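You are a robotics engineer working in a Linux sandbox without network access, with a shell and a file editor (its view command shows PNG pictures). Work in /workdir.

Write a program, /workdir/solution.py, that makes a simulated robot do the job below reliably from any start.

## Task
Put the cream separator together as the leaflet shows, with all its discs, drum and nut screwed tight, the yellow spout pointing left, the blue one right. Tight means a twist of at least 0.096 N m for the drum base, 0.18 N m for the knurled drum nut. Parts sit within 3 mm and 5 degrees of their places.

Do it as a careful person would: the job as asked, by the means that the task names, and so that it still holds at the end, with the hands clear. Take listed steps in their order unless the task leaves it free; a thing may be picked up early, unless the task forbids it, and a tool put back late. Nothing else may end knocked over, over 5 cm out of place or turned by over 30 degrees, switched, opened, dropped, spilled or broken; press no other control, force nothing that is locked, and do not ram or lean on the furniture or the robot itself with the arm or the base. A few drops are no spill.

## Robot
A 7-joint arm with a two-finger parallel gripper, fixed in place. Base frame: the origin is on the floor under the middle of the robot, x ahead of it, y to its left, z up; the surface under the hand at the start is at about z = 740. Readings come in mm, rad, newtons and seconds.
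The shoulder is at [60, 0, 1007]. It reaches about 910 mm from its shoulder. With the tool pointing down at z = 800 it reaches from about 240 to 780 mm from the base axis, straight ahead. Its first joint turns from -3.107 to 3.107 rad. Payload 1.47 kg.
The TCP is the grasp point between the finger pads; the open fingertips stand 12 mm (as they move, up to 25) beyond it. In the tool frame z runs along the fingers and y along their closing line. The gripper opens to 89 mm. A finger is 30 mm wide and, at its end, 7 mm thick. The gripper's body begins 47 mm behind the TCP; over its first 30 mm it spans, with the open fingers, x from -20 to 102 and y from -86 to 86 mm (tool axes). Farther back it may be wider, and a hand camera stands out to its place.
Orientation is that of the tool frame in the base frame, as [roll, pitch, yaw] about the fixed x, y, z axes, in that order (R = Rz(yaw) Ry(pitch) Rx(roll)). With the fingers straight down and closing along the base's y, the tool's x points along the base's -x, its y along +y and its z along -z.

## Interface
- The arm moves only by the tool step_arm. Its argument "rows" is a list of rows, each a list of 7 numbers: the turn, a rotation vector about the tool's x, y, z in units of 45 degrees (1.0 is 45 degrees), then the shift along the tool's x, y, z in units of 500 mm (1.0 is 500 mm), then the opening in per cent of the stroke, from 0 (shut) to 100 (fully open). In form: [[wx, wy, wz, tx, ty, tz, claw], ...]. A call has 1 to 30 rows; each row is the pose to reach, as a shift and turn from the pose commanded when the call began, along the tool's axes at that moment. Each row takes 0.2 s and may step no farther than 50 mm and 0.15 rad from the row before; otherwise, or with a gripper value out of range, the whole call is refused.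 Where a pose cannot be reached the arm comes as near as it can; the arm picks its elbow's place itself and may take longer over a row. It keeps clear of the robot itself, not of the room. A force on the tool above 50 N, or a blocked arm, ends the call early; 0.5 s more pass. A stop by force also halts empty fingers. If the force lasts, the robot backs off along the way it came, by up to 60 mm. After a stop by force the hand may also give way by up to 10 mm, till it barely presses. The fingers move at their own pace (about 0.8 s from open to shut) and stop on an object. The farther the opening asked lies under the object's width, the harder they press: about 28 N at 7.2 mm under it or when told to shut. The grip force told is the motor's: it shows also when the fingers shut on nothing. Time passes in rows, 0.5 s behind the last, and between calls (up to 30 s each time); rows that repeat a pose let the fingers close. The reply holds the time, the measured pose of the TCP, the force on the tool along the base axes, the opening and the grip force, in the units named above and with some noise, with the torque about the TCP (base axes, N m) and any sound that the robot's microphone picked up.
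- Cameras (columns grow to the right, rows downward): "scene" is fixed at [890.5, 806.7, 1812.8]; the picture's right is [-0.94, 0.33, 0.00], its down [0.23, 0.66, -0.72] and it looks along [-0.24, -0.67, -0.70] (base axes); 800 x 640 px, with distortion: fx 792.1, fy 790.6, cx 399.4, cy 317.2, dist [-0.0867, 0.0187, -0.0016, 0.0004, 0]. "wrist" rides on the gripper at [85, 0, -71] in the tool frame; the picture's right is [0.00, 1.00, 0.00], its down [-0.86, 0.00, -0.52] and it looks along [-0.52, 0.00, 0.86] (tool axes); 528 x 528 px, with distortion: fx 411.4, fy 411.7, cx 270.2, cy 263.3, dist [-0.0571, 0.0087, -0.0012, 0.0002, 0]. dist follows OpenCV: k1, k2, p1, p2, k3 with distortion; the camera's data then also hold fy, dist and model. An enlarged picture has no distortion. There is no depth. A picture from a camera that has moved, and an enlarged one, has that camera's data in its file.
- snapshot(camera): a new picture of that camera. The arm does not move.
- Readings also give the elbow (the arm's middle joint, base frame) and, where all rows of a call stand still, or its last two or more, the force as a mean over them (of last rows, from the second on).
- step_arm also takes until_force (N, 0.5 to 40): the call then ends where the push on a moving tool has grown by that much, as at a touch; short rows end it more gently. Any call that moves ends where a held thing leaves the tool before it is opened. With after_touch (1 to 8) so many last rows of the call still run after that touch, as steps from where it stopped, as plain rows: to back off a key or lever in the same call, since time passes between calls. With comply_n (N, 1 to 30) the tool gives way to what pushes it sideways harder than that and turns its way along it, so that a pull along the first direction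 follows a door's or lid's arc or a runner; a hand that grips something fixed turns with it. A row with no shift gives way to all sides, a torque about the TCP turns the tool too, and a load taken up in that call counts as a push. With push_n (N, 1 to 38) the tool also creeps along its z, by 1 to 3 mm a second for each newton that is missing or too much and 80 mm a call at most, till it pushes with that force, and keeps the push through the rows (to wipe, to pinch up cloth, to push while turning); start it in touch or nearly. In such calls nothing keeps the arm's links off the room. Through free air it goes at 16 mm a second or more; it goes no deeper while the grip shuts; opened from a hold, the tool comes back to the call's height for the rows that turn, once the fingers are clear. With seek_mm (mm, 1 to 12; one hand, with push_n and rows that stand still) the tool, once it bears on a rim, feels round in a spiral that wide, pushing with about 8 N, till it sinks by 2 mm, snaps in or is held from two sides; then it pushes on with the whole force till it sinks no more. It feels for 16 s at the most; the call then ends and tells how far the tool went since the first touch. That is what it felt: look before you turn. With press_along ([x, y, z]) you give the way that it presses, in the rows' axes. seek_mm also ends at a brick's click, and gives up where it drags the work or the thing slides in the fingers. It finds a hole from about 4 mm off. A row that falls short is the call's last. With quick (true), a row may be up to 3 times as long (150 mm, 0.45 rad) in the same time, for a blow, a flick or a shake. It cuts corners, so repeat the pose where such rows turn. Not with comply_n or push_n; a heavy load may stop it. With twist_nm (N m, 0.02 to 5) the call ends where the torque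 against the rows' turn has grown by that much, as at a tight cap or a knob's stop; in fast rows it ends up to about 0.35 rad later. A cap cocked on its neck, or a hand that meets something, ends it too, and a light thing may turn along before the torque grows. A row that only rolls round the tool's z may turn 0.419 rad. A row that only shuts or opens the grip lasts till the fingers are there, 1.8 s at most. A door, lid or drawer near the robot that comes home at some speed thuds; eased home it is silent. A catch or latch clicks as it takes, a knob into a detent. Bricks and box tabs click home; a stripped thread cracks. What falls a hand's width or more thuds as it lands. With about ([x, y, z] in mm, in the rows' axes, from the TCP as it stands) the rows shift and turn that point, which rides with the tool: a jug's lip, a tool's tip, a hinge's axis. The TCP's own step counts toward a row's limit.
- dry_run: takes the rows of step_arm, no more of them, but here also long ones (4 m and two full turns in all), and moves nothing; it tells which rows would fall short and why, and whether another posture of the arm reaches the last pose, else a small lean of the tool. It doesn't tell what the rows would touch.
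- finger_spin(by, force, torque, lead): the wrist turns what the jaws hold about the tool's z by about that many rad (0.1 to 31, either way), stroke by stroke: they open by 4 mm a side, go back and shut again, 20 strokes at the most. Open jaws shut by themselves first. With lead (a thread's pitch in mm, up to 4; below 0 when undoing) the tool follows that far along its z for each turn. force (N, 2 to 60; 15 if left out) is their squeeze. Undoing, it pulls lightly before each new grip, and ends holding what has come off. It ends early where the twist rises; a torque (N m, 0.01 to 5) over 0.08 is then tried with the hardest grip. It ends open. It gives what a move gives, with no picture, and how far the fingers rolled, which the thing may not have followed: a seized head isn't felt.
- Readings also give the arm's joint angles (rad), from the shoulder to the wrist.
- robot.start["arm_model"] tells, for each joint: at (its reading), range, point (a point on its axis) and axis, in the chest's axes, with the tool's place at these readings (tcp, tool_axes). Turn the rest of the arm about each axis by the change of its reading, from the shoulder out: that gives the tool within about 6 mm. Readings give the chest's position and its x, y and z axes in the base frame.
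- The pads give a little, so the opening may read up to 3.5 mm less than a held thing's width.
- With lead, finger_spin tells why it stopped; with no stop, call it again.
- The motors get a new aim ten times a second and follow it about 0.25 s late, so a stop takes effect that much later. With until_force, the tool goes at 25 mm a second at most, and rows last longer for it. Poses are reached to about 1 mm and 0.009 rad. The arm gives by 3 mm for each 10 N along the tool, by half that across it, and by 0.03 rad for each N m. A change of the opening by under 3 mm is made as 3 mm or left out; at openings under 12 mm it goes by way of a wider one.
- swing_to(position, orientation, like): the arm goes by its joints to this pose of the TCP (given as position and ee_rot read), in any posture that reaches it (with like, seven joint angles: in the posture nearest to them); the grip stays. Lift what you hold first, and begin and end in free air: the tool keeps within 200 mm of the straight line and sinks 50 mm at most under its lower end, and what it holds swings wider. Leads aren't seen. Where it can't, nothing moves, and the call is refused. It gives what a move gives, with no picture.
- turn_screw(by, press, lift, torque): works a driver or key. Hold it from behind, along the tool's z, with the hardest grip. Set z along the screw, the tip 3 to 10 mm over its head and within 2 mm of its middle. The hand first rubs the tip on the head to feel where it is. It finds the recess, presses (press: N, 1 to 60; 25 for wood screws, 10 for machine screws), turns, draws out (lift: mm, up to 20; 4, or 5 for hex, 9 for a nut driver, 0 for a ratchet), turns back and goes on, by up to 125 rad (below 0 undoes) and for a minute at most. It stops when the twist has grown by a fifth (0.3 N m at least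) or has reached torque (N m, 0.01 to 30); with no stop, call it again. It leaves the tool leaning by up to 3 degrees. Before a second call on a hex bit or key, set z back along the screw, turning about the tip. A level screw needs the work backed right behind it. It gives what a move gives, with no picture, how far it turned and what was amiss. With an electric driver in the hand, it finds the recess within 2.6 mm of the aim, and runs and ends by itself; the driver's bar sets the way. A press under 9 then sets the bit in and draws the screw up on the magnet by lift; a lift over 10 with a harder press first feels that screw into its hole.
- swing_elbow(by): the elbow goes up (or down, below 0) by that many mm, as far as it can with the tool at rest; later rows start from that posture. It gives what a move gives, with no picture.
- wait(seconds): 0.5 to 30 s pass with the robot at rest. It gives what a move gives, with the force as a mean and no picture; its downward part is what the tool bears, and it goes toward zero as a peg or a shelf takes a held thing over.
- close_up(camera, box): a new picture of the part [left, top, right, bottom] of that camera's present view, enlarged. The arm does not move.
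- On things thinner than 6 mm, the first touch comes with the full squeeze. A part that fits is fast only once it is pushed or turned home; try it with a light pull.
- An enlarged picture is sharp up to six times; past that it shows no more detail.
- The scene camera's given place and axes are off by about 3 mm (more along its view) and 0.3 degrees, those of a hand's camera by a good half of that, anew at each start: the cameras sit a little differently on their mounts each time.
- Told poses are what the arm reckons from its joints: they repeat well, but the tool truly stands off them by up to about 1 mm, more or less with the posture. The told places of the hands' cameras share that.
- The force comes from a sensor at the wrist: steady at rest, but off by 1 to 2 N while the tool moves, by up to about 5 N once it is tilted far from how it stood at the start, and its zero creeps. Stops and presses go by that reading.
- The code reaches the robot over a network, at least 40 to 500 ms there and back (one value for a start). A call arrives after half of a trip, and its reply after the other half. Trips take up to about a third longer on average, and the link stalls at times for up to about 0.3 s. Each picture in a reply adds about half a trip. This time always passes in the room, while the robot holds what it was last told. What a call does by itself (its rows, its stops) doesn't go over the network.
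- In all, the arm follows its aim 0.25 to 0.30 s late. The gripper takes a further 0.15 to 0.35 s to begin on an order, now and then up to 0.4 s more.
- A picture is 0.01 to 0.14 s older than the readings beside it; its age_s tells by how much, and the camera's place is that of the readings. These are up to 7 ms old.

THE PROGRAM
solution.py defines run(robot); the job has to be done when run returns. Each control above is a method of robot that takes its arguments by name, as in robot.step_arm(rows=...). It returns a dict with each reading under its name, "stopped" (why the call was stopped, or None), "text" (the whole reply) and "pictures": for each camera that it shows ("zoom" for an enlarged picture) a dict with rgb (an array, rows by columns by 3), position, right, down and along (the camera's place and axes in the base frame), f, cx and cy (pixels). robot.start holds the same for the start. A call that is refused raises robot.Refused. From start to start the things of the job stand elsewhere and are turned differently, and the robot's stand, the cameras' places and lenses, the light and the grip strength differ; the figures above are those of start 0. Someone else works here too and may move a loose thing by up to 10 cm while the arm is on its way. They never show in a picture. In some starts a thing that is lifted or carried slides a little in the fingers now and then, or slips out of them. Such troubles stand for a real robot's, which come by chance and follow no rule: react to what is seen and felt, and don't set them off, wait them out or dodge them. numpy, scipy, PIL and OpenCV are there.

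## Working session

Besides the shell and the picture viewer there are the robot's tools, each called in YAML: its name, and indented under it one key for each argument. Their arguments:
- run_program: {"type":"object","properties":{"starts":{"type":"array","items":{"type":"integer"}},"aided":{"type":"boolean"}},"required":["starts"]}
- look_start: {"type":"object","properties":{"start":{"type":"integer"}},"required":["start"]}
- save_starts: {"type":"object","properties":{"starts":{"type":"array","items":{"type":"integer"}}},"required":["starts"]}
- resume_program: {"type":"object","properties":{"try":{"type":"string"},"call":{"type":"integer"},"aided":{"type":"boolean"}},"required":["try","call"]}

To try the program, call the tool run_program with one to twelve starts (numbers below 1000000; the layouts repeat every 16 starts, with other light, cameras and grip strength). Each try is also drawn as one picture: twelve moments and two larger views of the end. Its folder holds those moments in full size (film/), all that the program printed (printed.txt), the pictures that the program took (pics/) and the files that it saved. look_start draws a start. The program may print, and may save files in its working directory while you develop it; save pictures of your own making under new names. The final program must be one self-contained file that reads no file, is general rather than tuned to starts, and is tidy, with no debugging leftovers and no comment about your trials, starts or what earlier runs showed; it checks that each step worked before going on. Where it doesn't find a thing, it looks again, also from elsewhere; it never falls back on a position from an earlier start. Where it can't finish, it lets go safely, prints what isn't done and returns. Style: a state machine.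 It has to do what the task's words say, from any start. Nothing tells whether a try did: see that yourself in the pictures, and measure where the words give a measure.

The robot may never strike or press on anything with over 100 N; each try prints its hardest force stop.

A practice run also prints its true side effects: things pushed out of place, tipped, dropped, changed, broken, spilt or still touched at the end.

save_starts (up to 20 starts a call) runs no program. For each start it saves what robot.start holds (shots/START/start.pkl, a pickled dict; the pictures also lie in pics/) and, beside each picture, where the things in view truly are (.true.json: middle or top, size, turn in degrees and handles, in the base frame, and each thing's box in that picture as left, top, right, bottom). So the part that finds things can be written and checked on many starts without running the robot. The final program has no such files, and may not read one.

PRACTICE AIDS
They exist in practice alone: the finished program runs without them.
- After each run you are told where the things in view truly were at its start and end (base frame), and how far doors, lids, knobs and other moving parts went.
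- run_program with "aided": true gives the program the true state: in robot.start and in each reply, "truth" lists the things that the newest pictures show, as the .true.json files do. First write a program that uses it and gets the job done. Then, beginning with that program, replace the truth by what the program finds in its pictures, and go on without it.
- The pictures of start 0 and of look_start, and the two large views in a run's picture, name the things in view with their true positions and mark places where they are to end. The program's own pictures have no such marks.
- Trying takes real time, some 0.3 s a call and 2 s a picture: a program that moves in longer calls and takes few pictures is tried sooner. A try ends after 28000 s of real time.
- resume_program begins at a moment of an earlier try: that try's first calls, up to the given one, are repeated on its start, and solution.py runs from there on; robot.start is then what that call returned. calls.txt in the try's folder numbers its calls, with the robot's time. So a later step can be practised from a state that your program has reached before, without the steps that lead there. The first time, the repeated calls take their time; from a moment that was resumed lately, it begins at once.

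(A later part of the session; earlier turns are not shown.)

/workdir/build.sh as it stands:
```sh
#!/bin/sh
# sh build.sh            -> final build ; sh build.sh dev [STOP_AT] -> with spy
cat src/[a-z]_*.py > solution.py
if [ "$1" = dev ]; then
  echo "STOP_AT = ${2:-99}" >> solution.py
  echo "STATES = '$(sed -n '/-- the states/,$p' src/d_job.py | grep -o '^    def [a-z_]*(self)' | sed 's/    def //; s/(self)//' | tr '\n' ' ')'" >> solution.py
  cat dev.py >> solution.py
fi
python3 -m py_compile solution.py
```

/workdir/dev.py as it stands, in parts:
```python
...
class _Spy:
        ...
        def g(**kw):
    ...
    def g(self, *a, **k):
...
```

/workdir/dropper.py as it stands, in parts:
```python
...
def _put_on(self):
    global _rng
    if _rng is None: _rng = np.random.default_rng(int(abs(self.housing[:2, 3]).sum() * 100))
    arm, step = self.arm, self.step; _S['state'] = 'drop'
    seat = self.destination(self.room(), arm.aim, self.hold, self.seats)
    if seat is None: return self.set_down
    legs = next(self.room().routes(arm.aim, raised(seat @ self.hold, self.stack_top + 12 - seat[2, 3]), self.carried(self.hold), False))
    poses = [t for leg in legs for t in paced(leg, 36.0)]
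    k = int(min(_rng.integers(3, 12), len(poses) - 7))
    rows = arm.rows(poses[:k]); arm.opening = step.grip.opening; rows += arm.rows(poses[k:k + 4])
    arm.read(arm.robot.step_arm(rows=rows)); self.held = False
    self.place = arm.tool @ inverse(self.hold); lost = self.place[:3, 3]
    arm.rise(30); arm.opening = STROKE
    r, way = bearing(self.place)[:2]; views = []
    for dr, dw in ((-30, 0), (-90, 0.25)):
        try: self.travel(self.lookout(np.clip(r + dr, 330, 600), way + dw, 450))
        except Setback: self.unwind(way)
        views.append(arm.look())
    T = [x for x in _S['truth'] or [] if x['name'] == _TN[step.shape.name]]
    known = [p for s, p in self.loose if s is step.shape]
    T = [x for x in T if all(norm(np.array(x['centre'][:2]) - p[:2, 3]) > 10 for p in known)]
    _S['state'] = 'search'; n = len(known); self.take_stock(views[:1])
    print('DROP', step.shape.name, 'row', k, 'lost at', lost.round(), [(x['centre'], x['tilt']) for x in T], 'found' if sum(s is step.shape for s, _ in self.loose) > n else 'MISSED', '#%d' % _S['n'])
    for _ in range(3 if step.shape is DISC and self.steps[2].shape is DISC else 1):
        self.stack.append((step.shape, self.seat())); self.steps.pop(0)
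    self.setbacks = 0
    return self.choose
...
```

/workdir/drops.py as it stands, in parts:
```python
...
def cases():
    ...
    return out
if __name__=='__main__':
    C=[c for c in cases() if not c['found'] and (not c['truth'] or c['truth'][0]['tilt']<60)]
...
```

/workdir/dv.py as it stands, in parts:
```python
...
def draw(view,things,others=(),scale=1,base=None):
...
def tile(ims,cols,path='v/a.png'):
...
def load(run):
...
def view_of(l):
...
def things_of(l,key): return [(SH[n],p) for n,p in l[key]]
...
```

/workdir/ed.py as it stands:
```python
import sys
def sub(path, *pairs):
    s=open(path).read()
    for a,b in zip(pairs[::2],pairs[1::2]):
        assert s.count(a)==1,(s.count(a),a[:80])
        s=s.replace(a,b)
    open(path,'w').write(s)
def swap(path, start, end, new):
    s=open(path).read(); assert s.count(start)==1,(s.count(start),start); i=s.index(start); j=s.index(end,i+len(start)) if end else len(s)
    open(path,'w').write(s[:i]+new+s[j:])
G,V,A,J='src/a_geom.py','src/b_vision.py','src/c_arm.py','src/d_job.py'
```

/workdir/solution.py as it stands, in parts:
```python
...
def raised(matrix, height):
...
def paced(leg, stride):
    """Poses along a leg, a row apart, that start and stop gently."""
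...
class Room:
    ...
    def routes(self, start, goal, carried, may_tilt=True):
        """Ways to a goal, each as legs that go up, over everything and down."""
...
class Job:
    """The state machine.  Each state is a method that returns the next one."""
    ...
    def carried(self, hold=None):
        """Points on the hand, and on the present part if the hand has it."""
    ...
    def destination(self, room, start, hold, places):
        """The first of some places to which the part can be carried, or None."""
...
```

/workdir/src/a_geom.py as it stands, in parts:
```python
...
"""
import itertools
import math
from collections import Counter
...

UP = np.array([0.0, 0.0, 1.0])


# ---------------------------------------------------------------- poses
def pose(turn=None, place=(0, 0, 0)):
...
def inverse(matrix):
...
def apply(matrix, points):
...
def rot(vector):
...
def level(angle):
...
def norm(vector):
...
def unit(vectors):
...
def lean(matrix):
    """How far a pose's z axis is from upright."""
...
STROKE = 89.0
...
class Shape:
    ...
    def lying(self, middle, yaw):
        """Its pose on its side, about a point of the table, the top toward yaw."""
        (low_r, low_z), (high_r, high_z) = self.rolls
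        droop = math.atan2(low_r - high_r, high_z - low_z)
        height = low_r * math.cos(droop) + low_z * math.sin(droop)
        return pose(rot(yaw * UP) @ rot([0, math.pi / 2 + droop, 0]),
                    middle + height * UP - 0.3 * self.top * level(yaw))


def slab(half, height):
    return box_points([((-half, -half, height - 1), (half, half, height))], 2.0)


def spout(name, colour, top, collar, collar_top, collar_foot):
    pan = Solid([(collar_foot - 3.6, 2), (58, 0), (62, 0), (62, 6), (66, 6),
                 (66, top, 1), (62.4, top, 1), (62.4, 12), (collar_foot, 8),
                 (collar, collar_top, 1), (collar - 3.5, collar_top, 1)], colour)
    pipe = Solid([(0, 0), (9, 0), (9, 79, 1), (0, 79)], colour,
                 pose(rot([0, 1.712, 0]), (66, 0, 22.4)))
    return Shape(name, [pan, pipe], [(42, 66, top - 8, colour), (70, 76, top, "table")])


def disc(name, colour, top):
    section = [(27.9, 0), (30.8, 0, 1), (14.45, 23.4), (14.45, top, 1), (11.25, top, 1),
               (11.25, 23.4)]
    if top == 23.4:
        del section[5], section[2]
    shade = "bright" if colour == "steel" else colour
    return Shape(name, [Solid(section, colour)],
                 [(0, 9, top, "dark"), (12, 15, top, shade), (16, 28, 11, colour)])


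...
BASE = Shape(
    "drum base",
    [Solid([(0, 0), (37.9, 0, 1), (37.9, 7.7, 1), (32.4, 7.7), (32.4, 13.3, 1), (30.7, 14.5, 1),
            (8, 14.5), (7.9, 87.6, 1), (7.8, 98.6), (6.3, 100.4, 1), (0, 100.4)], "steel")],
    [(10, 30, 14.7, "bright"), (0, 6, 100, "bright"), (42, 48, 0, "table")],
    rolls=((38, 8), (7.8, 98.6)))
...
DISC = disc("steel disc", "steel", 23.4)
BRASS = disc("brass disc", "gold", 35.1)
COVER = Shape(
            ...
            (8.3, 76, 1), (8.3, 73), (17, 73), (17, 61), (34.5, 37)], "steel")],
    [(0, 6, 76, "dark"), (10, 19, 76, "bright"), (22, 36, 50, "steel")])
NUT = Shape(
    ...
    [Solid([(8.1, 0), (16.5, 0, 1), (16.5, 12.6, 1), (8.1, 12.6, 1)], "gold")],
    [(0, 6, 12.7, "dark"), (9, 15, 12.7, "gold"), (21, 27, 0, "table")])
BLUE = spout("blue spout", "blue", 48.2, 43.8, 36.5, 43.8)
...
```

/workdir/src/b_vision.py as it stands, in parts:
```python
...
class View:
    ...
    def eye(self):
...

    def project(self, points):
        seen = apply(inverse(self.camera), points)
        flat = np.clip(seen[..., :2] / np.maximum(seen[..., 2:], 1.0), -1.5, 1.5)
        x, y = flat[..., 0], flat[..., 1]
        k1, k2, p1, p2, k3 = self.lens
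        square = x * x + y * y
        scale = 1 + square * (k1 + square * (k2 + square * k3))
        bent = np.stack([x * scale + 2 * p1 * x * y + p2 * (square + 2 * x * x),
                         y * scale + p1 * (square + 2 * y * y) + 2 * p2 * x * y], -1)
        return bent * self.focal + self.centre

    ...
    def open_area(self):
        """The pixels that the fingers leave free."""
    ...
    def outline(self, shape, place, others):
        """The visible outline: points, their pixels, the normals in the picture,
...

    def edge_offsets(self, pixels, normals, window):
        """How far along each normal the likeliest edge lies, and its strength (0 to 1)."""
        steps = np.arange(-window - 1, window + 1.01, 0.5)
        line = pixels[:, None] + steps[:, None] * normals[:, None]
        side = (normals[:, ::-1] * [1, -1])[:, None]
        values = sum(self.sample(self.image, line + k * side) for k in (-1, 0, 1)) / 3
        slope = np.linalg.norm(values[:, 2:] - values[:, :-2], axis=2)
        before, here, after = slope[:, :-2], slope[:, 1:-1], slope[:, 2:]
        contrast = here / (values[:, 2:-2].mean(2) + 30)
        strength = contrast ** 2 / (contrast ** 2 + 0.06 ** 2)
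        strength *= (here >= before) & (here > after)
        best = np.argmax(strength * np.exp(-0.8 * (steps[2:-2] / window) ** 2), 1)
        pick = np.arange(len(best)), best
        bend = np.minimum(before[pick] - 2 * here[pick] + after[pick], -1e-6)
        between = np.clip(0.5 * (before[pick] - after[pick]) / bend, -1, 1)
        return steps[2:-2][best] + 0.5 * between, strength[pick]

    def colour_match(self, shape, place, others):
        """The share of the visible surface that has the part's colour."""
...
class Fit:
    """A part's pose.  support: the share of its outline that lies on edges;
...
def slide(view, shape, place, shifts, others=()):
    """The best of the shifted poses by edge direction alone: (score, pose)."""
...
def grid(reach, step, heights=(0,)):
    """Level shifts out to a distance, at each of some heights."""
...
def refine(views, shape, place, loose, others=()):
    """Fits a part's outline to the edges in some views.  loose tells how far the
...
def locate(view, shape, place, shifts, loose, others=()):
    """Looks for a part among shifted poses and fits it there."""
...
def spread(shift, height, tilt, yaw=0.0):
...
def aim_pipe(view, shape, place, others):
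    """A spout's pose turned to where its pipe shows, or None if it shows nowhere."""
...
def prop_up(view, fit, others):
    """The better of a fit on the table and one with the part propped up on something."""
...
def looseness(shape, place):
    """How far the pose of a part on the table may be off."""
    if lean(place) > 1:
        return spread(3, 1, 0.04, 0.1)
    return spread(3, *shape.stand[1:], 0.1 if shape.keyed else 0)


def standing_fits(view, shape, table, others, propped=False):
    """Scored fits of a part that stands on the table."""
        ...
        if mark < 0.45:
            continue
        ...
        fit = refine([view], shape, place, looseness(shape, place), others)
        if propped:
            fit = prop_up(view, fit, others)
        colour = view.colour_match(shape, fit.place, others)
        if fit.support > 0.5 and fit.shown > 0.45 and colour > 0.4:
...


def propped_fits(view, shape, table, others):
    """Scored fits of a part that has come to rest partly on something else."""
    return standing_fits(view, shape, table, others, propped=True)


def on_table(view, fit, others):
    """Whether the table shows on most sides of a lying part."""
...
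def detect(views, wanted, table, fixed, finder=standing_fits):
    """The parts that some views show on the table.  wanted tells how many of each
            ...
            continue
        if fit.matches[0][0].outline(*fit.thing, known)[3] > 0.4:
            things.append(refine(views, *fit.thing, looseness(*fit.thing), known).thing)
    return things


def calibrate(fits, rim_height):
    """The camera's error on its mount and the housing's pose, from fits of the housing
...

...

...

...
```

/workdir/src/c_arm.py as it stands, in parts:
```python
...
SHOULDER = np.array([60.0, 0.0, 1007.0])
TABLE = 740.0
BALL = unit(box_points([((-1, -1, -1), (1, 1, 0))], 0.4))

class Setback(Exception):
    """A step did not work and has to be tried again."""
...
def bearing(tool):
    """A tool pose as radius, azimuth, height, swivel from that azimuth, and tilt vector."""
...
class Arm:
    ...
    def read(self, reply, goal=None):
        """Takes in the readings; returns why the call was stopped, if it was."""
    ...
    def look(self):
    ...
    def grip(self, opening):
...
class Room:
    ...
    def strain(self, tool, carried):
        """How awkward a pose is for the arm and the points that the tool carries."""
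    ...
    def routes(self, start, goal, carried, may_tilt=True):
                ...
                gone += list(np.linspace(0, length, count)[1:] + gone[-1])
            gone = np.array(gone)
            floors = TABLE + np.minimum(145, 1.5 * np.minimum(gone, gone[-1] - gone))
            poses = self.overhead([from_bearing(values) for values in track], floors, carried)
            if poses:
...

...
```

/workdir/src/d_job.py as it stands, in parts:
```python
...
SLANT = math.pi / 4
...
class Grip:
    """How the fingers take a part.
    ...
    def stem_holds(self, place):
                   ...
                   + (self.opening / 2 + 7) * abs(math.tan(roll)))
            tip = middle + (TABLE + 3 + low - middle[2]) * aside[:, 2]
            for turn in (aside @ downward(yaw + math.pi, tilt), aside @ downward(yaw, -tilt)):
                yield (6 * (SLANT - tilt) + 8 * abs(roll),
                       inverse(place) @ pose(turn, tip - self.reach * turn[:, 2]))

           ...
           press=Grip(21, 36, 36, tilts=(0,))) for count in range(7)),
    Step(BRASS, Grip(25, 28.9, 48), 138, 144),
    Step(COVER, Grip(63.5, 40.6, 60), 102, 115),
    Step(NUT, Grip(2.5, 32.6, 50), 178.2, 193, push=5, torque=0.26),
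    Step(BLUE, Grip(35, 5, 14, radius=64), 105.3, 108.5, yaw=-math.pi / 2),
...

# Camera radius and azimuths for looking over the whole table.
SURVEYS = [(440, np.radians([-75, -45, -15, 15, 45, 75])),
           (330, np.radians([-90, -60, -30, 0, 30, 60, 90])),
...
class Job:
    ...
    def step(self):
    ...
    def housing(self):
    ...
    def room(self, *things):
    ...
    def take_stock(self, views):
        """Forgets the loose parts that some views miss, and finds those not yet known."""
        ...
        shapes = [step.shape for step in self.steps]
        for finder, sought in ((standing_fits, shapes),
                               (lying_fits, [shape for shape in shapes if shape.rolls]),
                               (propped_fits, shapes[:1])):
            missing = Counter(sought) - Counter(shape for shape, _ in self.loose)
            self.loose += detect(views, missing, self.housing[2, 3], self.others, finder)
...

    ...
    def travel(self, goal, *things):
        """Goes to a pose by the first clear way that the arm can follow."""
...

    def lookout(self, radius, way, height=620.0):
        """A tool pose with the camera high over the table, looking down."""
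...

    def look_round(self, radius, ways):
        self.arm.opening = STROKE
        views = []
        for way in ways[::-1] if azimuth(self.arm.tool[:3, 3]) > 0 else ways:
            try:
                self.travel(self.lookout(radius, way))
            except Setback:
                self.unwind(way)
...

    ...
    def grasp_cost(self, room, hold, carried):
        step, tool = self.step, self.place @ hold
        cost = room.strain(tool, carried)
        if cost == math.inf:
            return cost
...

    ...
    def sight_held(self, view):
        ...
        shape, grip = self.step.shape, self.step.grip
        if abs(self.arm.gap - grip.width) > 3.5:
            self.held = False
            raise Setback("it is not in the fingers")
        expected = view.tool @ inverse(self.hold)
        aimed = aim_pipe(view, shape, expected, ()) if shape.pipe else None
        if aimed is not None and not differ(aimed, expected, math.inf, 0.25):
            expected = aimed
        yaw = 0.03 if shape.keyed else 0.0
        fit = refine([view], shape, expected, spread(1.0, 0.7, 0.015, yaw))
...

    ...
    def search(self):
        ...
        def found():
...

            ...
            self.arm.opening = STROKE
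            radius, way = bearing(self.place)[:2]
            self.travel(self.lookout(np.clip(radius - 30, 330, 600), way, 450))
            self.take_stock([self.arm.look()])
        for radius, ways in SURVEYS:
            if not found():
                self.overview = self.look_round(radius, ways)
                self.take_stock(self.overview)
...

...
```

View /workdir/v/a.png

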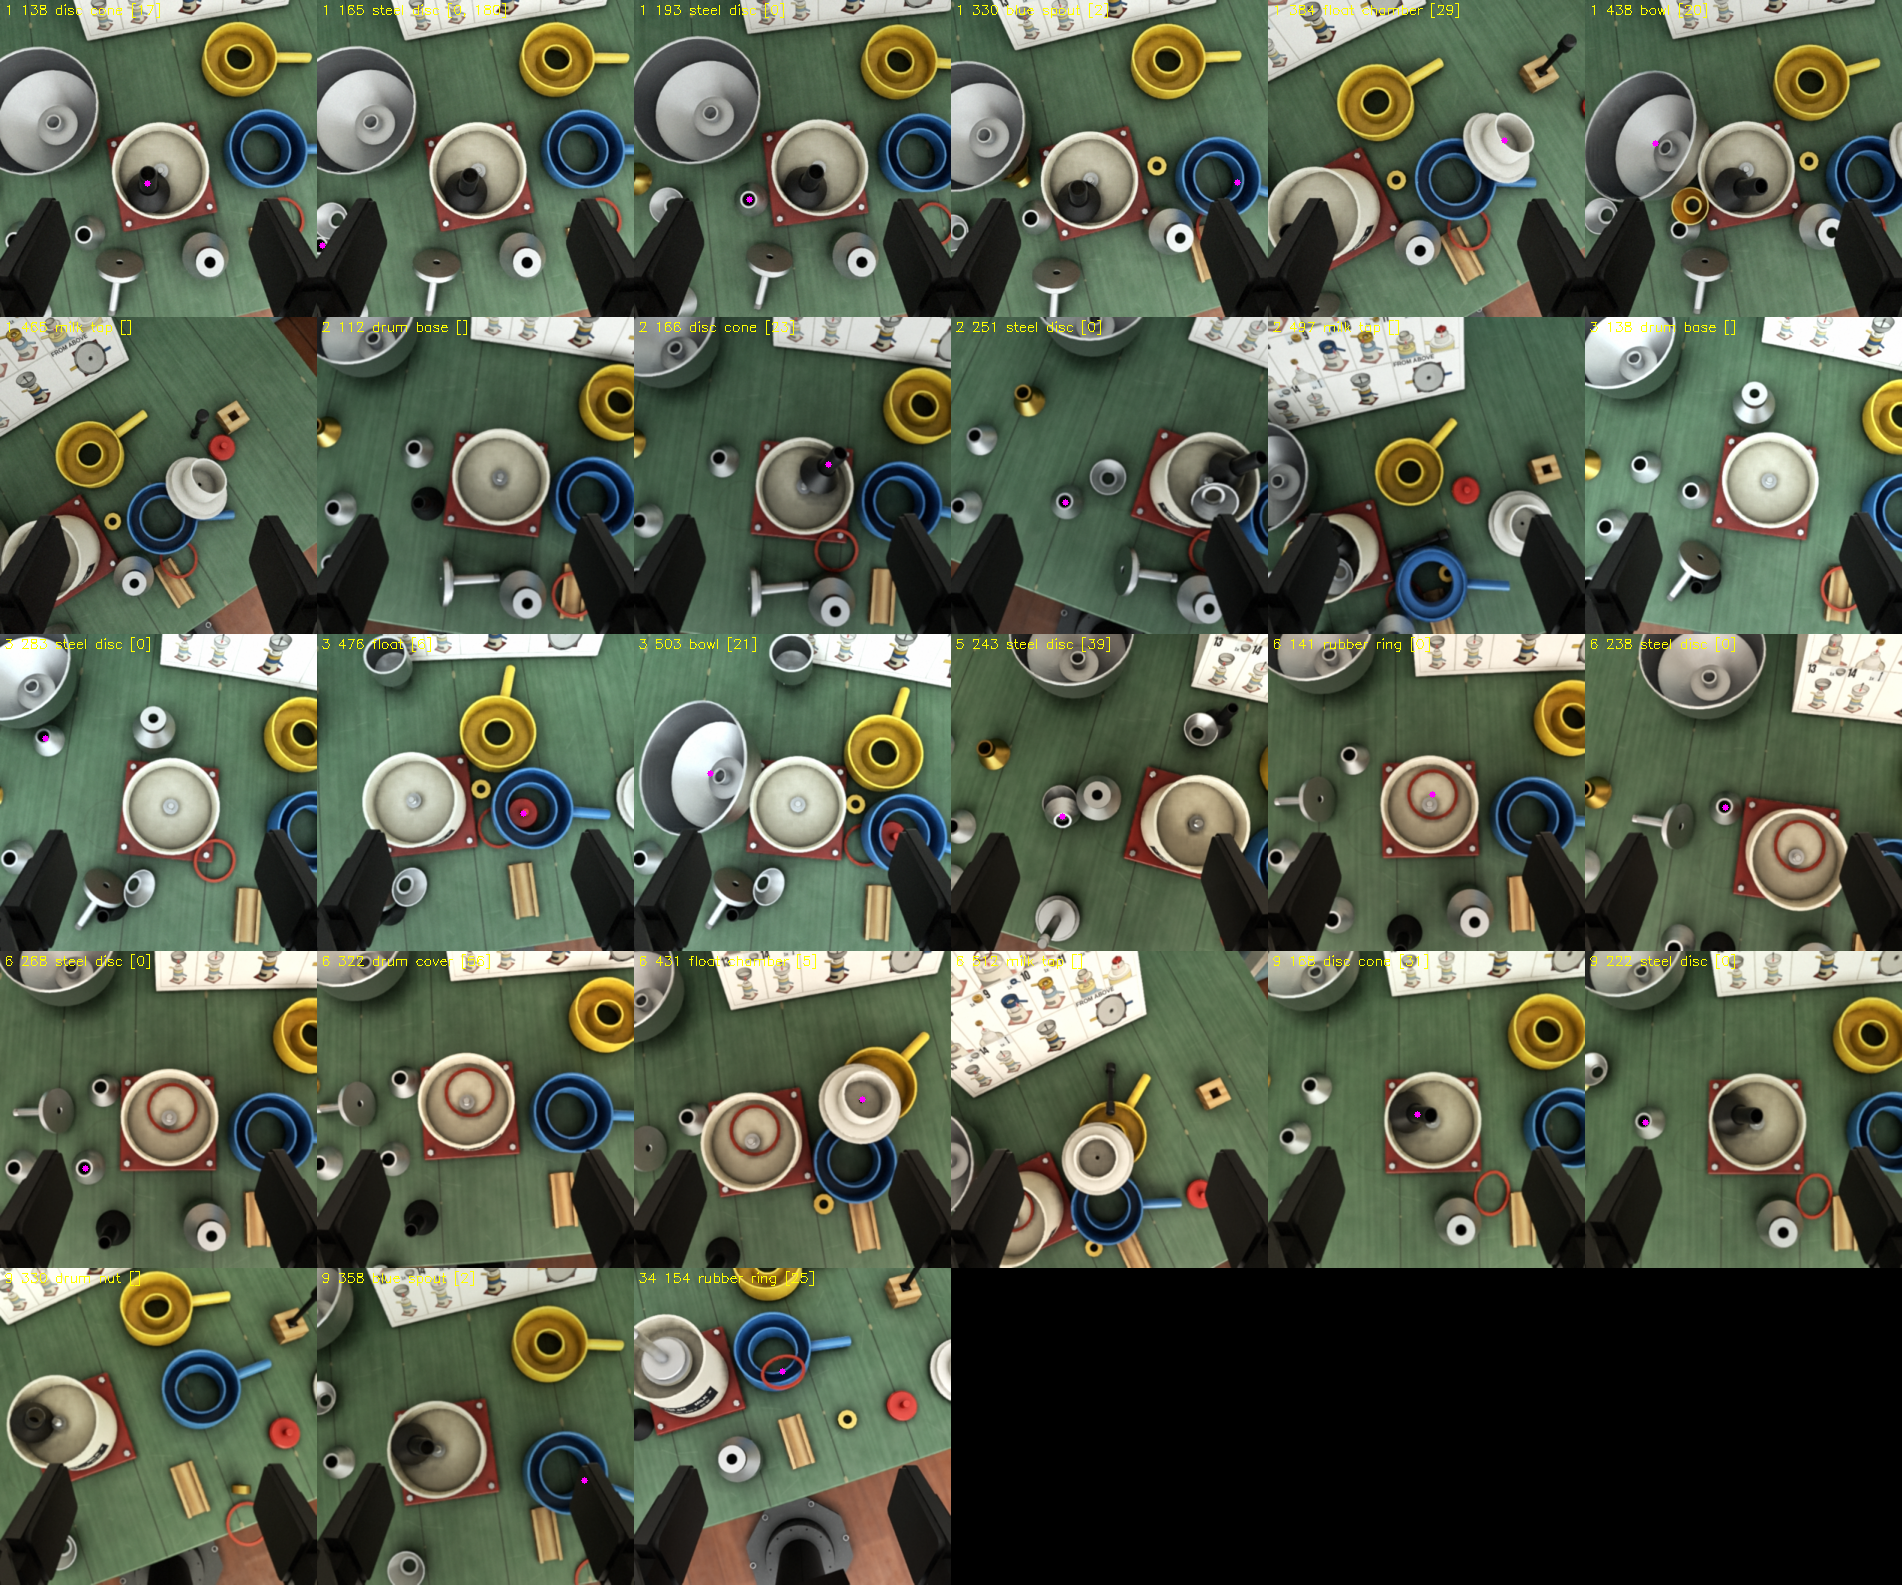

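```bash
cd /workdir; cat > f1.py <<'E'
import copy
def tumbled(shape, spot):
    """Poses at all likely tilts and heights over a spot of the table."""
    leans = np.arange(0, 0.7, 0.16)
    if shape.rolls:
        leans = np.r_[leans, lean(shape.lying(spot, 0)) + np.array([-0.35, 0, 0.35])]
    for tilt in leans:
        for yaw in np.linspace(0, 2 * math.pi, 1 + int(30 * math.sin(tilt)), endpoint=False):
            turn = rot(tilt * level(yaw))
            low = (shape.body.hull @ turn.T)[:, 2].min()
            for height in np.arange(0, 100, 20 if shape.radius < 60 else 12):
                yield pose(turn, spot + (height - low) * UP - turn[:, 2] * [1, 1, 0] * shape.top / 2)

def fallen(views, shape, table, others, dbg=False):
    out=[]
    for view in views:
        fresh = cv2.dilate(view.colours[shape.solids[0].colour], np.ones((5, 5))) * view.open_area()
        for thing in others:
            for pixel in view.outline(*thing, others)[1].astype(int):
                cv2.circle(fresh, pixel.tolist(), 3, 0, -1)
        rough = copy.copy(view)
        rough.edges = cv2.GaussianBlur(view.edges * fresh[..., None], (0, 0), 1.5)
        along = view.camera[:3, 2]
        middle = view.eye + along * (table - view.eye[2]) / along[2]
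        shifts=grid(200, 4)
        guesses = sorted((slide(rough, shape.body, place, shifts) for place in tumbled(shape, middle)), key=lambda g: -g[0])
        for sc, place in guesses[:25]:
            fit = locate(view, shape.body, place, grid(3, 1), spread(3, 6, 0.12), others)
            sight=unit(view.eye-fit.place[:3,3])
            other=[v for v in views if v is not view][0]
            place=slide(other,shape.body,fit.place,np.arange(-15,15.1,1)[:,None]*sight,others)[1]
            fit = refine(views, shape.body, place, spread(3, 4, 0.1), others)
            out.append((sc,fit,view.colour_match(shape,fit.place,others)))
    return out
E
cat > t38.py <<'E'
exec(open('drops.py').read().split("if __name__")[0]); exec(open('f1.py').read())
C=[c for c in cases() if not c['found'] and (not c['truth'] or c['truth'][0]['tilt']<60)]
sel=[int(a) for a in sys.argv[1:]] or range(len(C)); ims=[]
for k in sel:
    c=C[k]; vs=[view_of(c['a']),view_of(c['b'])]; l=c['b']; oth=things_of(l,'stack')[:1]+things_of(l,'loose'); t=time.time()
    R=fallen(vs,c['shape'],oth[0][1][2,3],oth); R.sort(key=lambda r:-r[1].support*(r[2]*r[1].shown)**.5)
    print(k,c['shape'].name,[(x['centre'],x['tilt']) for x in c['truth']],'%.0fs'%(time.time()-t))
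    seen=[]
    for sc,f,col in R:
        m=apply(f.place,c['shape'].top/2*UP)
        if any(norm(m-s)<15 for s in seen): continue
        seen.append(m); print('    %.2f s%.2f v%.2f c%.2f'%(sc,f.support,f.shown,col),m.round(),round(math.degrees(lean(f.place))),flush=True)
        if len(seen)==2: break
    im=draw(vs[0],[(c['shape'].body,R[0][1].place)],oth,.6); cv2.putText(im,str(k),(4,14),0,.5,(0,255,255),1); ims.append(im)
tile(ims,6,'v/a%d.png'%sel[0])
E
(python3 t38.py 0 4 5 7 8 13 > o1.txt 2>&1 &); timeout 560 python3 t38.py 26 20 16 14 11 6 ; sleep 5; cat o1.txt
```

```text
26 rubber ring [([545.0, -128.0, 788.0], 25)] 39s
    0.55 s0.78 v1.00 c0.99 [ 545. -129.  789.] 24
    0.52 s0.64 v1.00 c0.77 [ 536. -129.  819.] 28
20 float chamber [([534.0, -185.0, 812.0], 5)] 74s
    0.41 s0.42 v0.76 c0.85 [502. -12. 845.] 7
    0.42 s0.42 v0.72 c0.79 [501. -12. 829.] 31
16 rubber ring [([514.0, -15.0, 822.0], 0)] 31s
    0.68 s0.93 v0.83 c1.00 [514. -14. 820.] 4
    0.69 s0.00 v0.00 c0.00 [522. -16. 798.] 28
14 bowl [([590.0, 187.0, 799.0], 21)] 82s
    0.58 s0.76 v1.00 c0.96 [590. 188. 798.] 20
    0.36 s0.36 v1.00 c0.93 [584. 189. 813.] 27
11 drum base [] 120s
    0.26 s0.43 v0.79 c0.88 [499. -10. 794.] 130
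    0.23 s0.41 v0.84 c0.71 [481. 106. 783.] 138
6 milk tap [] 126s
    0.32 s0.86 v1.00 c0.81 [ 660. -468.  800.] 0
    0.32 s0.72 v1.00 c0.80 [ 552. -101.  786.] 16
0 disc cone [([582.0, -91.0, 871.0], 17)] 89s
    0.38 s0.83 v0.95 c0.63 [582. -92. 867.] 19
    0.29 s0.59 v0.77 c0.61 [584. -92. 847.] 20
4 float chamber [([566.0, -416.0, 793.0], 29)] 71s
    0.37 s0.67 v1.00 c0.98 [ 566. -415.  793.] 28
    0.36 s0.49 v1.00 c0.91 [ 563. -407.  813.] 35
5 bowl [([672.0, 24.0, 799.0], 20)] 84s
    0.49 s0.82 v1.00 c0.91 [672.  22. 798.] 19
    0.37 s0.44 v0.98 c0.90 [675.  17. 783.] 1
7 drum base [] 119s
    0.28 s0.56 v0.95 c0.99 [431.  64. 759.] 108
    0.25 s0.36 v0.96 c0.95 [437.  64. 779.] 110
8 disc cone [([628.0, 10.0, 862.0], 23)] 102s
    0.22 s0.79 v0.95 c0.62 [630.   9. 856.] 28
    0.21 s0.63 v0.79 c0.60 [ 624. -125.  765.] 126
```

```bash
cd /workdir; rm -rf src_028; cp -r src src_028; python3 - <<'E'
from ed import *
sub(G,'import itertools\n','import copy\nimport itertools\n',
'''def disc(name, colour, top):''','''def disc(name, colour, top, rolls=None):''',
'''(16, 28, 11, colour)])''','''(16, 28, 11, colour)],
                 rolls=rolls)''',
'''BRASS = disc("brass disc", "gold", 35.1)''','''BRASS = disc("brass disc", "gold", 35.1, rolls=((30.8, 0), (14.45, 35.1)))''',
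'''(22, 36, 50, "steel")])''','''(22, 36, 50, "steel")],
    rolls=((37.3, 0), (37.3, 38.6)))''',
'''(21, 27, 0, "table")])''','''(21, 27, 0, "table")],
    rolls=((16.5, 0), (16.5, 12.6)))''',
'''def slab(half, height):''','''def slab(half, height):''',
'''                    middle + height * UP - 0.3 * self.top * level(yaw))
''','''                    middle + height * UP - 0.3 * self.top * level(yaw))

    def tumbled(self, middle):
        """Its poses at all likely tilts and heights over a point of the table."""
        tilts = np.arange(0, 0.7, 0.16)
        if self.rolls:
            tilts = np.r_[tilts, lean(self.lying(middle, 0)) + np.array([-0.35, 0, 0.35])]
        for tilt in tilts:
            for yaw in np.linspace(0, 2 * math.pi, 1 + int(30 * math.sin(tilt)), endpoint=False):
                turn = rot(tilt * level(yaw))
                lowest = (self.hull @ turn[2]).min()
                for height in np.arange(0, 110, 20 if self.radius < 60 else 12):
                    yield pose(turn, middle + (height - lowest) * UP)
''')
sub(V,'''    def project(self, points):''','''    def middle(self, height):
        """The point at some height that shows in the middle of the picture."""
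        along = self.camera[:3, 2]
        return self.eye + along * (height - self.eye[2]) / along[2]

    def project(self, points):''',
'''    along = view.camera[:3, 2]
    middle = view.eye + along * (table - view.eye[2]) / along[2]
    x, y = np.meshgrid(*(middle[k] + ticks''','''    x, y = np.meshgrid(*(view.middle(table)[k] + ticks''',
'''    def edge_offsets(self, pixels, normals, window):''','''    def unexplained(self, colour, things):
        """A copy with only the edges by a colour that no known thing accounts for, blurred."""
        weights = cv2.dilate(self.colours[colour], np.ones((5, 5))) * self.open_area()
        for thing in things:
            for pixel in self.outline(*thing, things)[1].astype(int):
                cv2.circle(weights, pixel.tolist(), 3, 0, -1)
        rest = copy.copy(self)
        rest.edges = cv2.GaussianBlur(self.edges * weights[..., None], (0, 0), 1.7)
        return rest

    def edge_offsets(self, pixels, normals, window):''',
'''    """How far the pose of a part on the table may be off."""
    if lean(place) > 1:
        return spread(3, 1, 0.04, 0.1)
    return spread(3, *shape.stand[1:], 0.1 if shape.keyed else 0)
''','''    """How far the pose of a part at rest may be off."""
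    if lean(place) > 1:
        return spread(3, 1, 0.04, 0.1)
    height, play, tilt = shape.stand
    if lean(place) > 0.03 or place[2, 3] > TABLE + height + 6:
        play, tilt = max(play, 2), max(tilt, 0.04)
    return spread(3, play, tilt, 0.1 * shape.keyed)
''',
'''def standing_fits(view, shape, table, others, propped=False):''','''def standing_fits(view, shape, table, others):''',
'''        if propped:
            fit = prop_up(view, fit, others)
''','',
'''def propped_fits(view, shape, table, others):
    """Scored fits of a part that has come to rest partly on something else."""
    return standing_fits(view, shape, table, others, propped=True)


''','',
'''def calibrate(fits, rim_height):''','''def find_fallen(views, shape, table, others):
    """A part that has come to rest on or against other things, from two views of the spot."""
    for view, second in (views, views[::-1]):
        rest, shifts = view.unexplained(shape.solids[0].colour, others), grid(180, 5)
        guesses = sorted((slide(rest, shape.body, place, shifts)
                          for place in shape.body.tumbled(view.middle(table))),
                         key=lambda guess: -guess[0])
        best, loose = Fit(shape, None, 0.55), spread(3, 5, 0.1)
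        for _, place in guesses[:30]:
            place = locate(view, shape.body, place, grid(4, 1), loose, others).place
            depths = np.arange(-20, 21)[:, None] * unit(view.eye - place[:3, 3])
            place = slide(second, shape.body, place, depths, others)[1]
            fit = refine(views, shape.body, place, loose, others)
            if (fit.support > best.support and fit.shown > 0.6
                    and view.colour_match(shape, fit.place, others) > 0.55):
                best = fit
        place = best.place
        if place is not None and shape.pipe:
            place = aim_pipe(view, shape, place, others)
        if place is not None:
            return [(shape, place)]
    return []


def calibrate(fits, rim_height):''')
sub(A,'TABLE = 740.0\n','')
sub(G,'UP = np.array([0.0, 0.0, 1.0])\n','UP = np.array([0.0, 0.0, 1.0])\nTABLE = 740.0\n')
E
cat > t38.py <<'E'
exec(open('drops.py').read().split("if __name__")[0])
C=[c for c in cases() if not c['found'] and (not c['truth'] or c['truth'][0]['tilt']<170 ) and c['shape'] is not DISC]
ims=[]
for k in range(int(sys.argv[1]),len(C),2):
    c=C[k]; vs=[view_of(c['a']),view_of(c['b'])]; l=c['b']; oth=things_of(l,'stack')[:1]+things_of(l,'loose'); t=time.time(); sh=c['shape']; z=oth[0][1][2,3]
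    R=detect(vs,{sh:1},z,oth); how='stand'
    if not R and sh.rolls: R=detect(vs,{sh:1},z,oth,lying_fits); how='lie'
    if not R: R=find_fallen(vs,sh,z,oth); how='fallen'
    print(k,c['run'][9:],c['na'],sh.name,[(x['centre'],x['tilt']) for x in c['truth']],'%.0fs'%(time.time()-t),how,[(apply(p,sh.top/2*UP).round().tolist(),round(math.degrees(lean(p))),round(refine(vs,sh,p,looseness(sh,p),oth).support,2)) for _,p in R],flush=True)
    im=draw(vs[0],R,oth,.6); cv2.putText(im,str(k),(4,14),0,.5,(0,255,255),1); cv2.imwrite('v/f%02d.png'%k,im)
E
rm -f v/f*.png; (python3 t38.py 0 > o1.txt 2>&1 &); timeout 570 python3 t38.py 1 ; cat o1.txt
```

```text
1 1 248 brass disc [([643.0, 16.0, 762.0], 129)] 31s fallen [([644.0, 16.0, 759.0], 128, 0.78)]
3 1 384 float chamber [([566.0, -416.0, 793.0], 29)] 26s fallen [([566.0, -415.0, 793.0], 28, 0.68)]
5 1 465 milk tap [] 3s lie [([666.0, -515.0, 750.0], 88, 0.48)]
7 2 166 disc cone [([628.0, 10.0, 862.0], 23)] 32s fallen [([630.0, 9.0, 856.0], 28, 0.78)]
9 3 138 drum base [] 80s fallen []
11 3 476 float [([512.0, -132.0, 756.0], 6)] 11s fallen [([513.0, -128.0, 749.0], 19, 0.66)]
13 5 271 brass disc [([649.0, 169.0, 760.0], 116)] 28s fallen [([652.0, 170.0, 756.0], 116, 0.77)]
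15 6 322 drum cover [([199.0, 156.0, 751.0], 56)] 63s fallen []
17 6 512 milk tap [] 4s lie [([643.0, -268.0, 752.0], 86, 0.46)]
19 9 303 drum cover [([388.0, -1896.0, 38.0], 90)] 65s fallen []
21 9 358 blue spout [([463.0, -242.0, 766.0], 2)] 53s fallen []
23 34 154 rubber ring [([545.0, -128.0, 788.0], 25)] 11s fallen [([545.0, -128.0, 790.0], 24, 0.78)]
0 1 138 disc cone [([582.0, -91.0, 871.0], 17)] 34s fallen [([582.0, -91.0, 868.0], 19, 0.83)]
2 1 330 blue spout [([531.0, -350.0, 767.0], 2)] 52s fallen []
4 1 438 bowl [([672.0, 24.0, 799.0], 20)] 26s fallen [([672.0, 22.0, 798.0], 19, 0.82)]
6 2 112 drum base [] 4s lie [([433.0, 64.0, 761.0], 108, 0.61)]
8 2 497 milk tap [] 80s fallen [([610.0, 16.0, 882.0], 1, 0.59)]
10 3 310 brass disc [([606.0, 433.0, 760.0], 115)] 1s lie [([606.0, 433.0, 760.0], 116, 0.81)]
12 3 503 bowl [([590.0, 187.0, 799.0], 21)] 27s fallen [([590.0, 188.0, 798.0], 20, 0.76)]
14 6 141 rubber ring [([514.0, -15.0, 822.0], 0)] 12s fallen [([515.0, -14.0, 819.0], 5, 0.93)]
16 6 431 float chamber [([534.0, -185.0, 812.0], 5)] 48s fallen []
18 9 168 disc cone [([555.0, 9.0, 864.0], 31)] 29s fallen [([557.0, 9.0, 861.0], 31, 0.71)]
20 9 330 drum nut [] 41s fallen []
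22 9 441 float [([477.0, -219.0, 754.0], 141)] 13s fallen [([471.0, -219.0, 768.0], 32, 0.6)]
```

```bash
cd /workdir; cat > t39.py <<'E'
exec(open('drops.py').read().split("if __name__")[0])
C=[c for c in cases() if not c['found'] and (not c['truth'] or c['truth'][0]['tilt']<170 ) and c['shape'] is not DISC]
ims=[]
for k in (5,8,16,20,21,17):
    c=C[k]; l=c['b']; oth=things_of(l,'stack')[:1]+things_of(l,'loose')
    ims.append(cv2.imread('v/f%02d.png'%k)); ims.append(draw(view_of(l),oth,oth,.6))
tile(ims,4)
E
rm -f v/a.png; python3 t39.py
```

```text
(no output)
```

View /workdir/v/a.png

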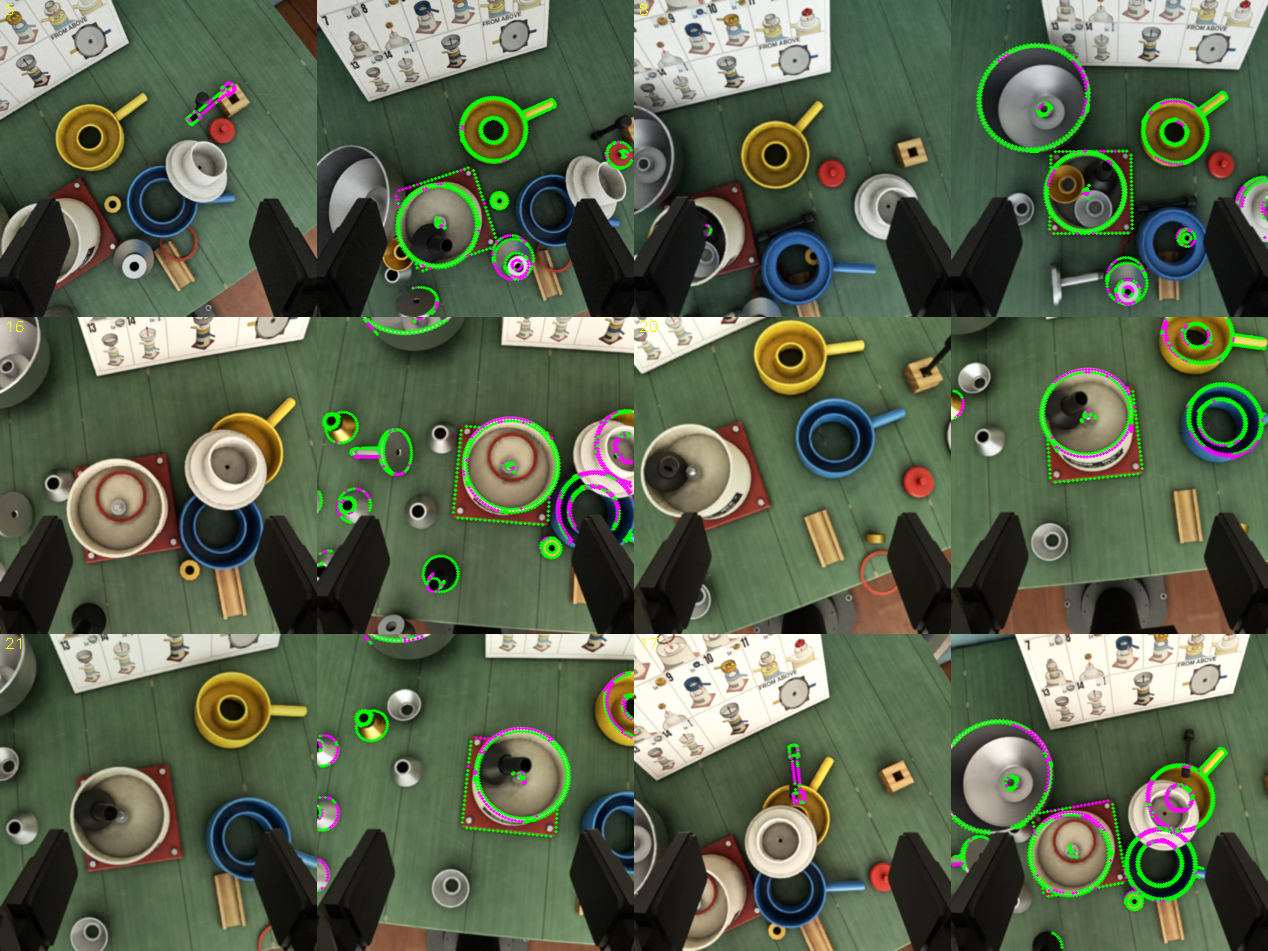

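```bash
cd /workdir; cat > t40.py <<'E'
exec(open('/workdir/dv.py').read())
from collections import defaultdict
S=defaultdict(list)
for run in sorted(os.listdir('runs')):
    if run[:3] not in ('024','025','028'): continue
    L=load(run); l=next((x for x in L.values() if x['state']=='approach'),None)
    if l is None: continue
    vs=[view_of(dict(x,corr=l['corr'])) for x in list(L.values())[:6]]
    th=things_of(l,'loose')+[(BASE,l['place'])]
    for t in th:
        f=refine(vs,*t,looseness(*t),things_of(l,'stack')+[x for x in th if x is not t])
        S[t[0].name+(' lying' if lean(t[1])>1 else '')].append(round(f.support,2))
for k,v in S.items(): print(k,len(v),sorted(v)[:9])
E
python3 t40.py
```

```text
blue spout 24 [0.81, 0.81, 0.86, 0.87, 0.88, 0.88, 0.89, 0.9, 0.9]
bowl 24 [0.78, 0.79, 0.8, 0.81, 0.82, 0.83, 0.83, 0.83, 0.83]
yellow spout 24 [0.77, 0.78, 0.82, 0.83, 0.86, 0.87, 0.89, 0.89, 0.89]
float chamber 24 [0.53, 0.55, 0.56, 0.57, 0.58, 0.58, 0.6, 0.6, 0.61]
float 24 [0.73, 0.75, 0.77, 0.77, 0.78, 0.79, 0.79, 0.82, 0.85]
drum nut 23 [0.91, 0.92, 0.93, 0.93, 0.94, 0.94, 0.95, 0.96, 0.97]
rubber ring 24 [0.81, 0.84, 0.86, 0.86, 0.86, 0.86, 0.87, 0.88, 0.88]
drum cover 24 [0.73, 0.76, 0.77, 0.78, 0.79, 0.79, 0.8, 0.81, 0.82]
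brass disc 24 [0.91, 0.91, 0.93, 0.93, 0.93, 0.93, 0.93, 0.94, 0.95]
steel disc 168 [0.6, 0.66, 0.66, 0.66, 0.67, 0.67, 0.67, 0.68, 0.69]
disc cone 24 [0.65, 0.75, 0.78, 0.78, 0.79, 0.79, 0.79, 0.82, 0.82]
milk tap 22 [0.67, 0.7, 0.7, 0.73, 0.73, 0.73, 0.74, 0.74, 0.75]
drum base lying 16 [0.61, 0.64, 0.66, 0.66, 0.66, 0.67, 0.67, 0.68, 0.69]
drum base 8 [0.79, 0.8, 0.85, 0.85, 0.86, 0.86, 0.87, 0.89]
milk tap lying 1 [0.39]
```

```bash
cd /workdir; python3 - <<'E'
from ed import *
sub(V,'''        if fit.matches[0][0].outline(*fit.thing, known)[3] > 0.4:
            things.append(refine(views, *fit.thing, looseness(*fit.thing), known).thing)
''','''        joint = refine(views, *fit.thing, looseness(*fit.thing), known)
        if (fit.matches[0][0].outline(*fit.thing, known)[3] > 0.4
                and (joint.good or lean(fit.place) < 1)):
            things.append(joint.thing)
''')
sub(A,'''            gone = np.array(gone)
            floors = TABLE + np.minimum(145, 1.5 * np.minimum(gone, gone[-1] - gone))
''','''            floors = TABLE + np.minimum(145, 1.5 * (gone[-1] - np.array(gone)))
''')
sub(J,'''        for finder, sought in ((standing_fits, shapes),
                               (lying_fits, [shape for shape in shapes if shape.rolls]),
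                               (propped_fits, shapes[:1])):
''','''        for finder, sought in ((standing_fits, shapes),
                               (lying_fits, [shape for shape in shapes if shape.rolls])):
''',
'''    def lookout(self, radius, way, height=620.0):''','''    def lookout(self, radius, way, height=LOOKOUT):''',
'''    def look_round(self, radius, ways):''','''    def look_round(self, radius, ways, height=LOOKOUT):''',
'''                self.travel(self.lookout(radius, way))
''','''                self.travel(self.lookout(radius, way, height))
''',
'''# Camera radius and azimuths for looking over the whole table.
''','''# Camera height, radius and azimuths for looking over the whole table.
LOOKOUT = 620.0
''',
'''            self.arm.opening = STROKE
            radius, way = bearing(self.place)[:2]
            self.travel(self.lookout(np.clip(radius - 30, 330, 600), way, 450))
            self.take_stock([self.arm.look()])
''','''            radius, way = bearing(self.place)[:2]
            views = self.look_round(np.clip(radius - 80, 320, 600), [way - 0.1, way + 0.1], 470)
            self.take_stock(views)
            if not found() and self.setbacks < 6:
                self.loose += find_fallen(views, self.step.shape, self.housing[2, 3], self.others)
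''',
'''        if abs(self.arm.gap - grip.width) > 3.5:
            self.held = False
            raise Setback("it is not in the fingers")
        expected = view.tool @ inverse(self.hold)
''','''        expected = view.tool @ inverse(self.hold)
        if abs(self.arm.gap - grip.width) > 3.5:
            self.held, self.place = False, expected
            raise Setback("it is not in the fingers")
''',
'''            self.held = False
            raise Setback("it does not show on the fingers")''','''            self.held, self.place = False, expected
            raise Setback("it does not show on the fingers")''',
'''            tip = middle + (TABLE + 3 + low - middle[2]) * aside[:, 2]
''','''            tip = middle + max(-12, TABLE + 3 + low - middle[2]) * aside[:, 2]
''',
'''(6 * (SLANT - tilt) + 8 * abs(roll),''','''(6 * (SLANT - tilt) + 2 * abs(roll),''',
'''        cost = room.strain(tool, carried)
        if cost''','''        cost = room.strain(tool, carried) + 6 * abs(tool[2, 1])
        if cost''',
'Grip(25, 28.9, 48)','Grip(25, 28.9, 48, stem=29)',
'Grip(63.5, 40.6, 60)','Grip(63.5, 40.6, 60, stem=69)',
'Grip(2.5, 32.6, 50)','Grip(2.5, 32.6, 50, stem=6.3)')
E
grep -n "0.7 \* fit.shape.top" -B3 -A4 src/b_vision.py
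```

```text
356-def on_table(view, fit, others):
357-    """Whether the table shows on most sides of a lying part."""
358-    middle = apply(fit.place, 0.4 * fit.shape.top * UP) - fit.shape.rolls[0][0] * UP
359:    ring = middle + 0.7 * fit.shape.top * np.array([level(angle) for angle in range(44)])
360-    ring = ring[view.shows(ring, others)]
361-    if len(ring) < 9:
362-        return False
363-    return view.sample(view.colours["table"], view.project(ring)[None]).mean() > 0.6
```

```bash
cd /workdir; python3 - <<'E'
from ed import *
sub(V,'''    ring = middle + 0.7 * fit.shape.top * np.array([level(angle) for angle in range(44)])
''','''    radius = max(0.7 * fit.shape.top, 1.7 * fit.shape.radius)
    ring = middle + radius * np.array([level(angle) for angle in range(44)])
''')
E
cat > dropper2.py <<'E'

# ---- DEV: deliberate drops, to practise the recovery
_rng = None; _done = set(); _real = Job.put_on
def _put_on(self):
    global _rng
    if _rng is None: _rng = np.random.default_rng(int(abs(self.housing[:2, 3]).sum() * 100))
    arm, step = self.arm, self.step
    first = len(self.steps) not in _done; _done.add(len(self.steps))
    if not first or _rng.random() > (0.06 if step.shape is DISC else 0.6): return _real(self)
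    seat = self.destination(self.room(), arm.aim, self.hold, self.seats)
    if seat is None: return self.set_down
    legs = next(self.room().routes(arm.aim, raised(seat @ self.hold, self.stack_top + 12 - seat[2, 3]), self.carried(self.hold), False))
    poses = [t for leg in legs for t in paced(leg, 36.0)]
    k = int(min(_rng.integers(2, 10), len(poses) - 8))
    rows = arm.rows(poses[:k]); arm.opening = step.grip.opening; rows += arm.rows(poses[k:k + 4])
    arm.read(arm.robot.step_arm(rows=rows))
    raise Setback('DROP row %d of %d' % (k, len(poses)))
Job.put_on = _put_on
E
sh build.sh dev; cat dropper2.py >> solution.py; python3 -m py_compile solution.py; awk 'length>100' src/*.py
```

```text
(no output)
```

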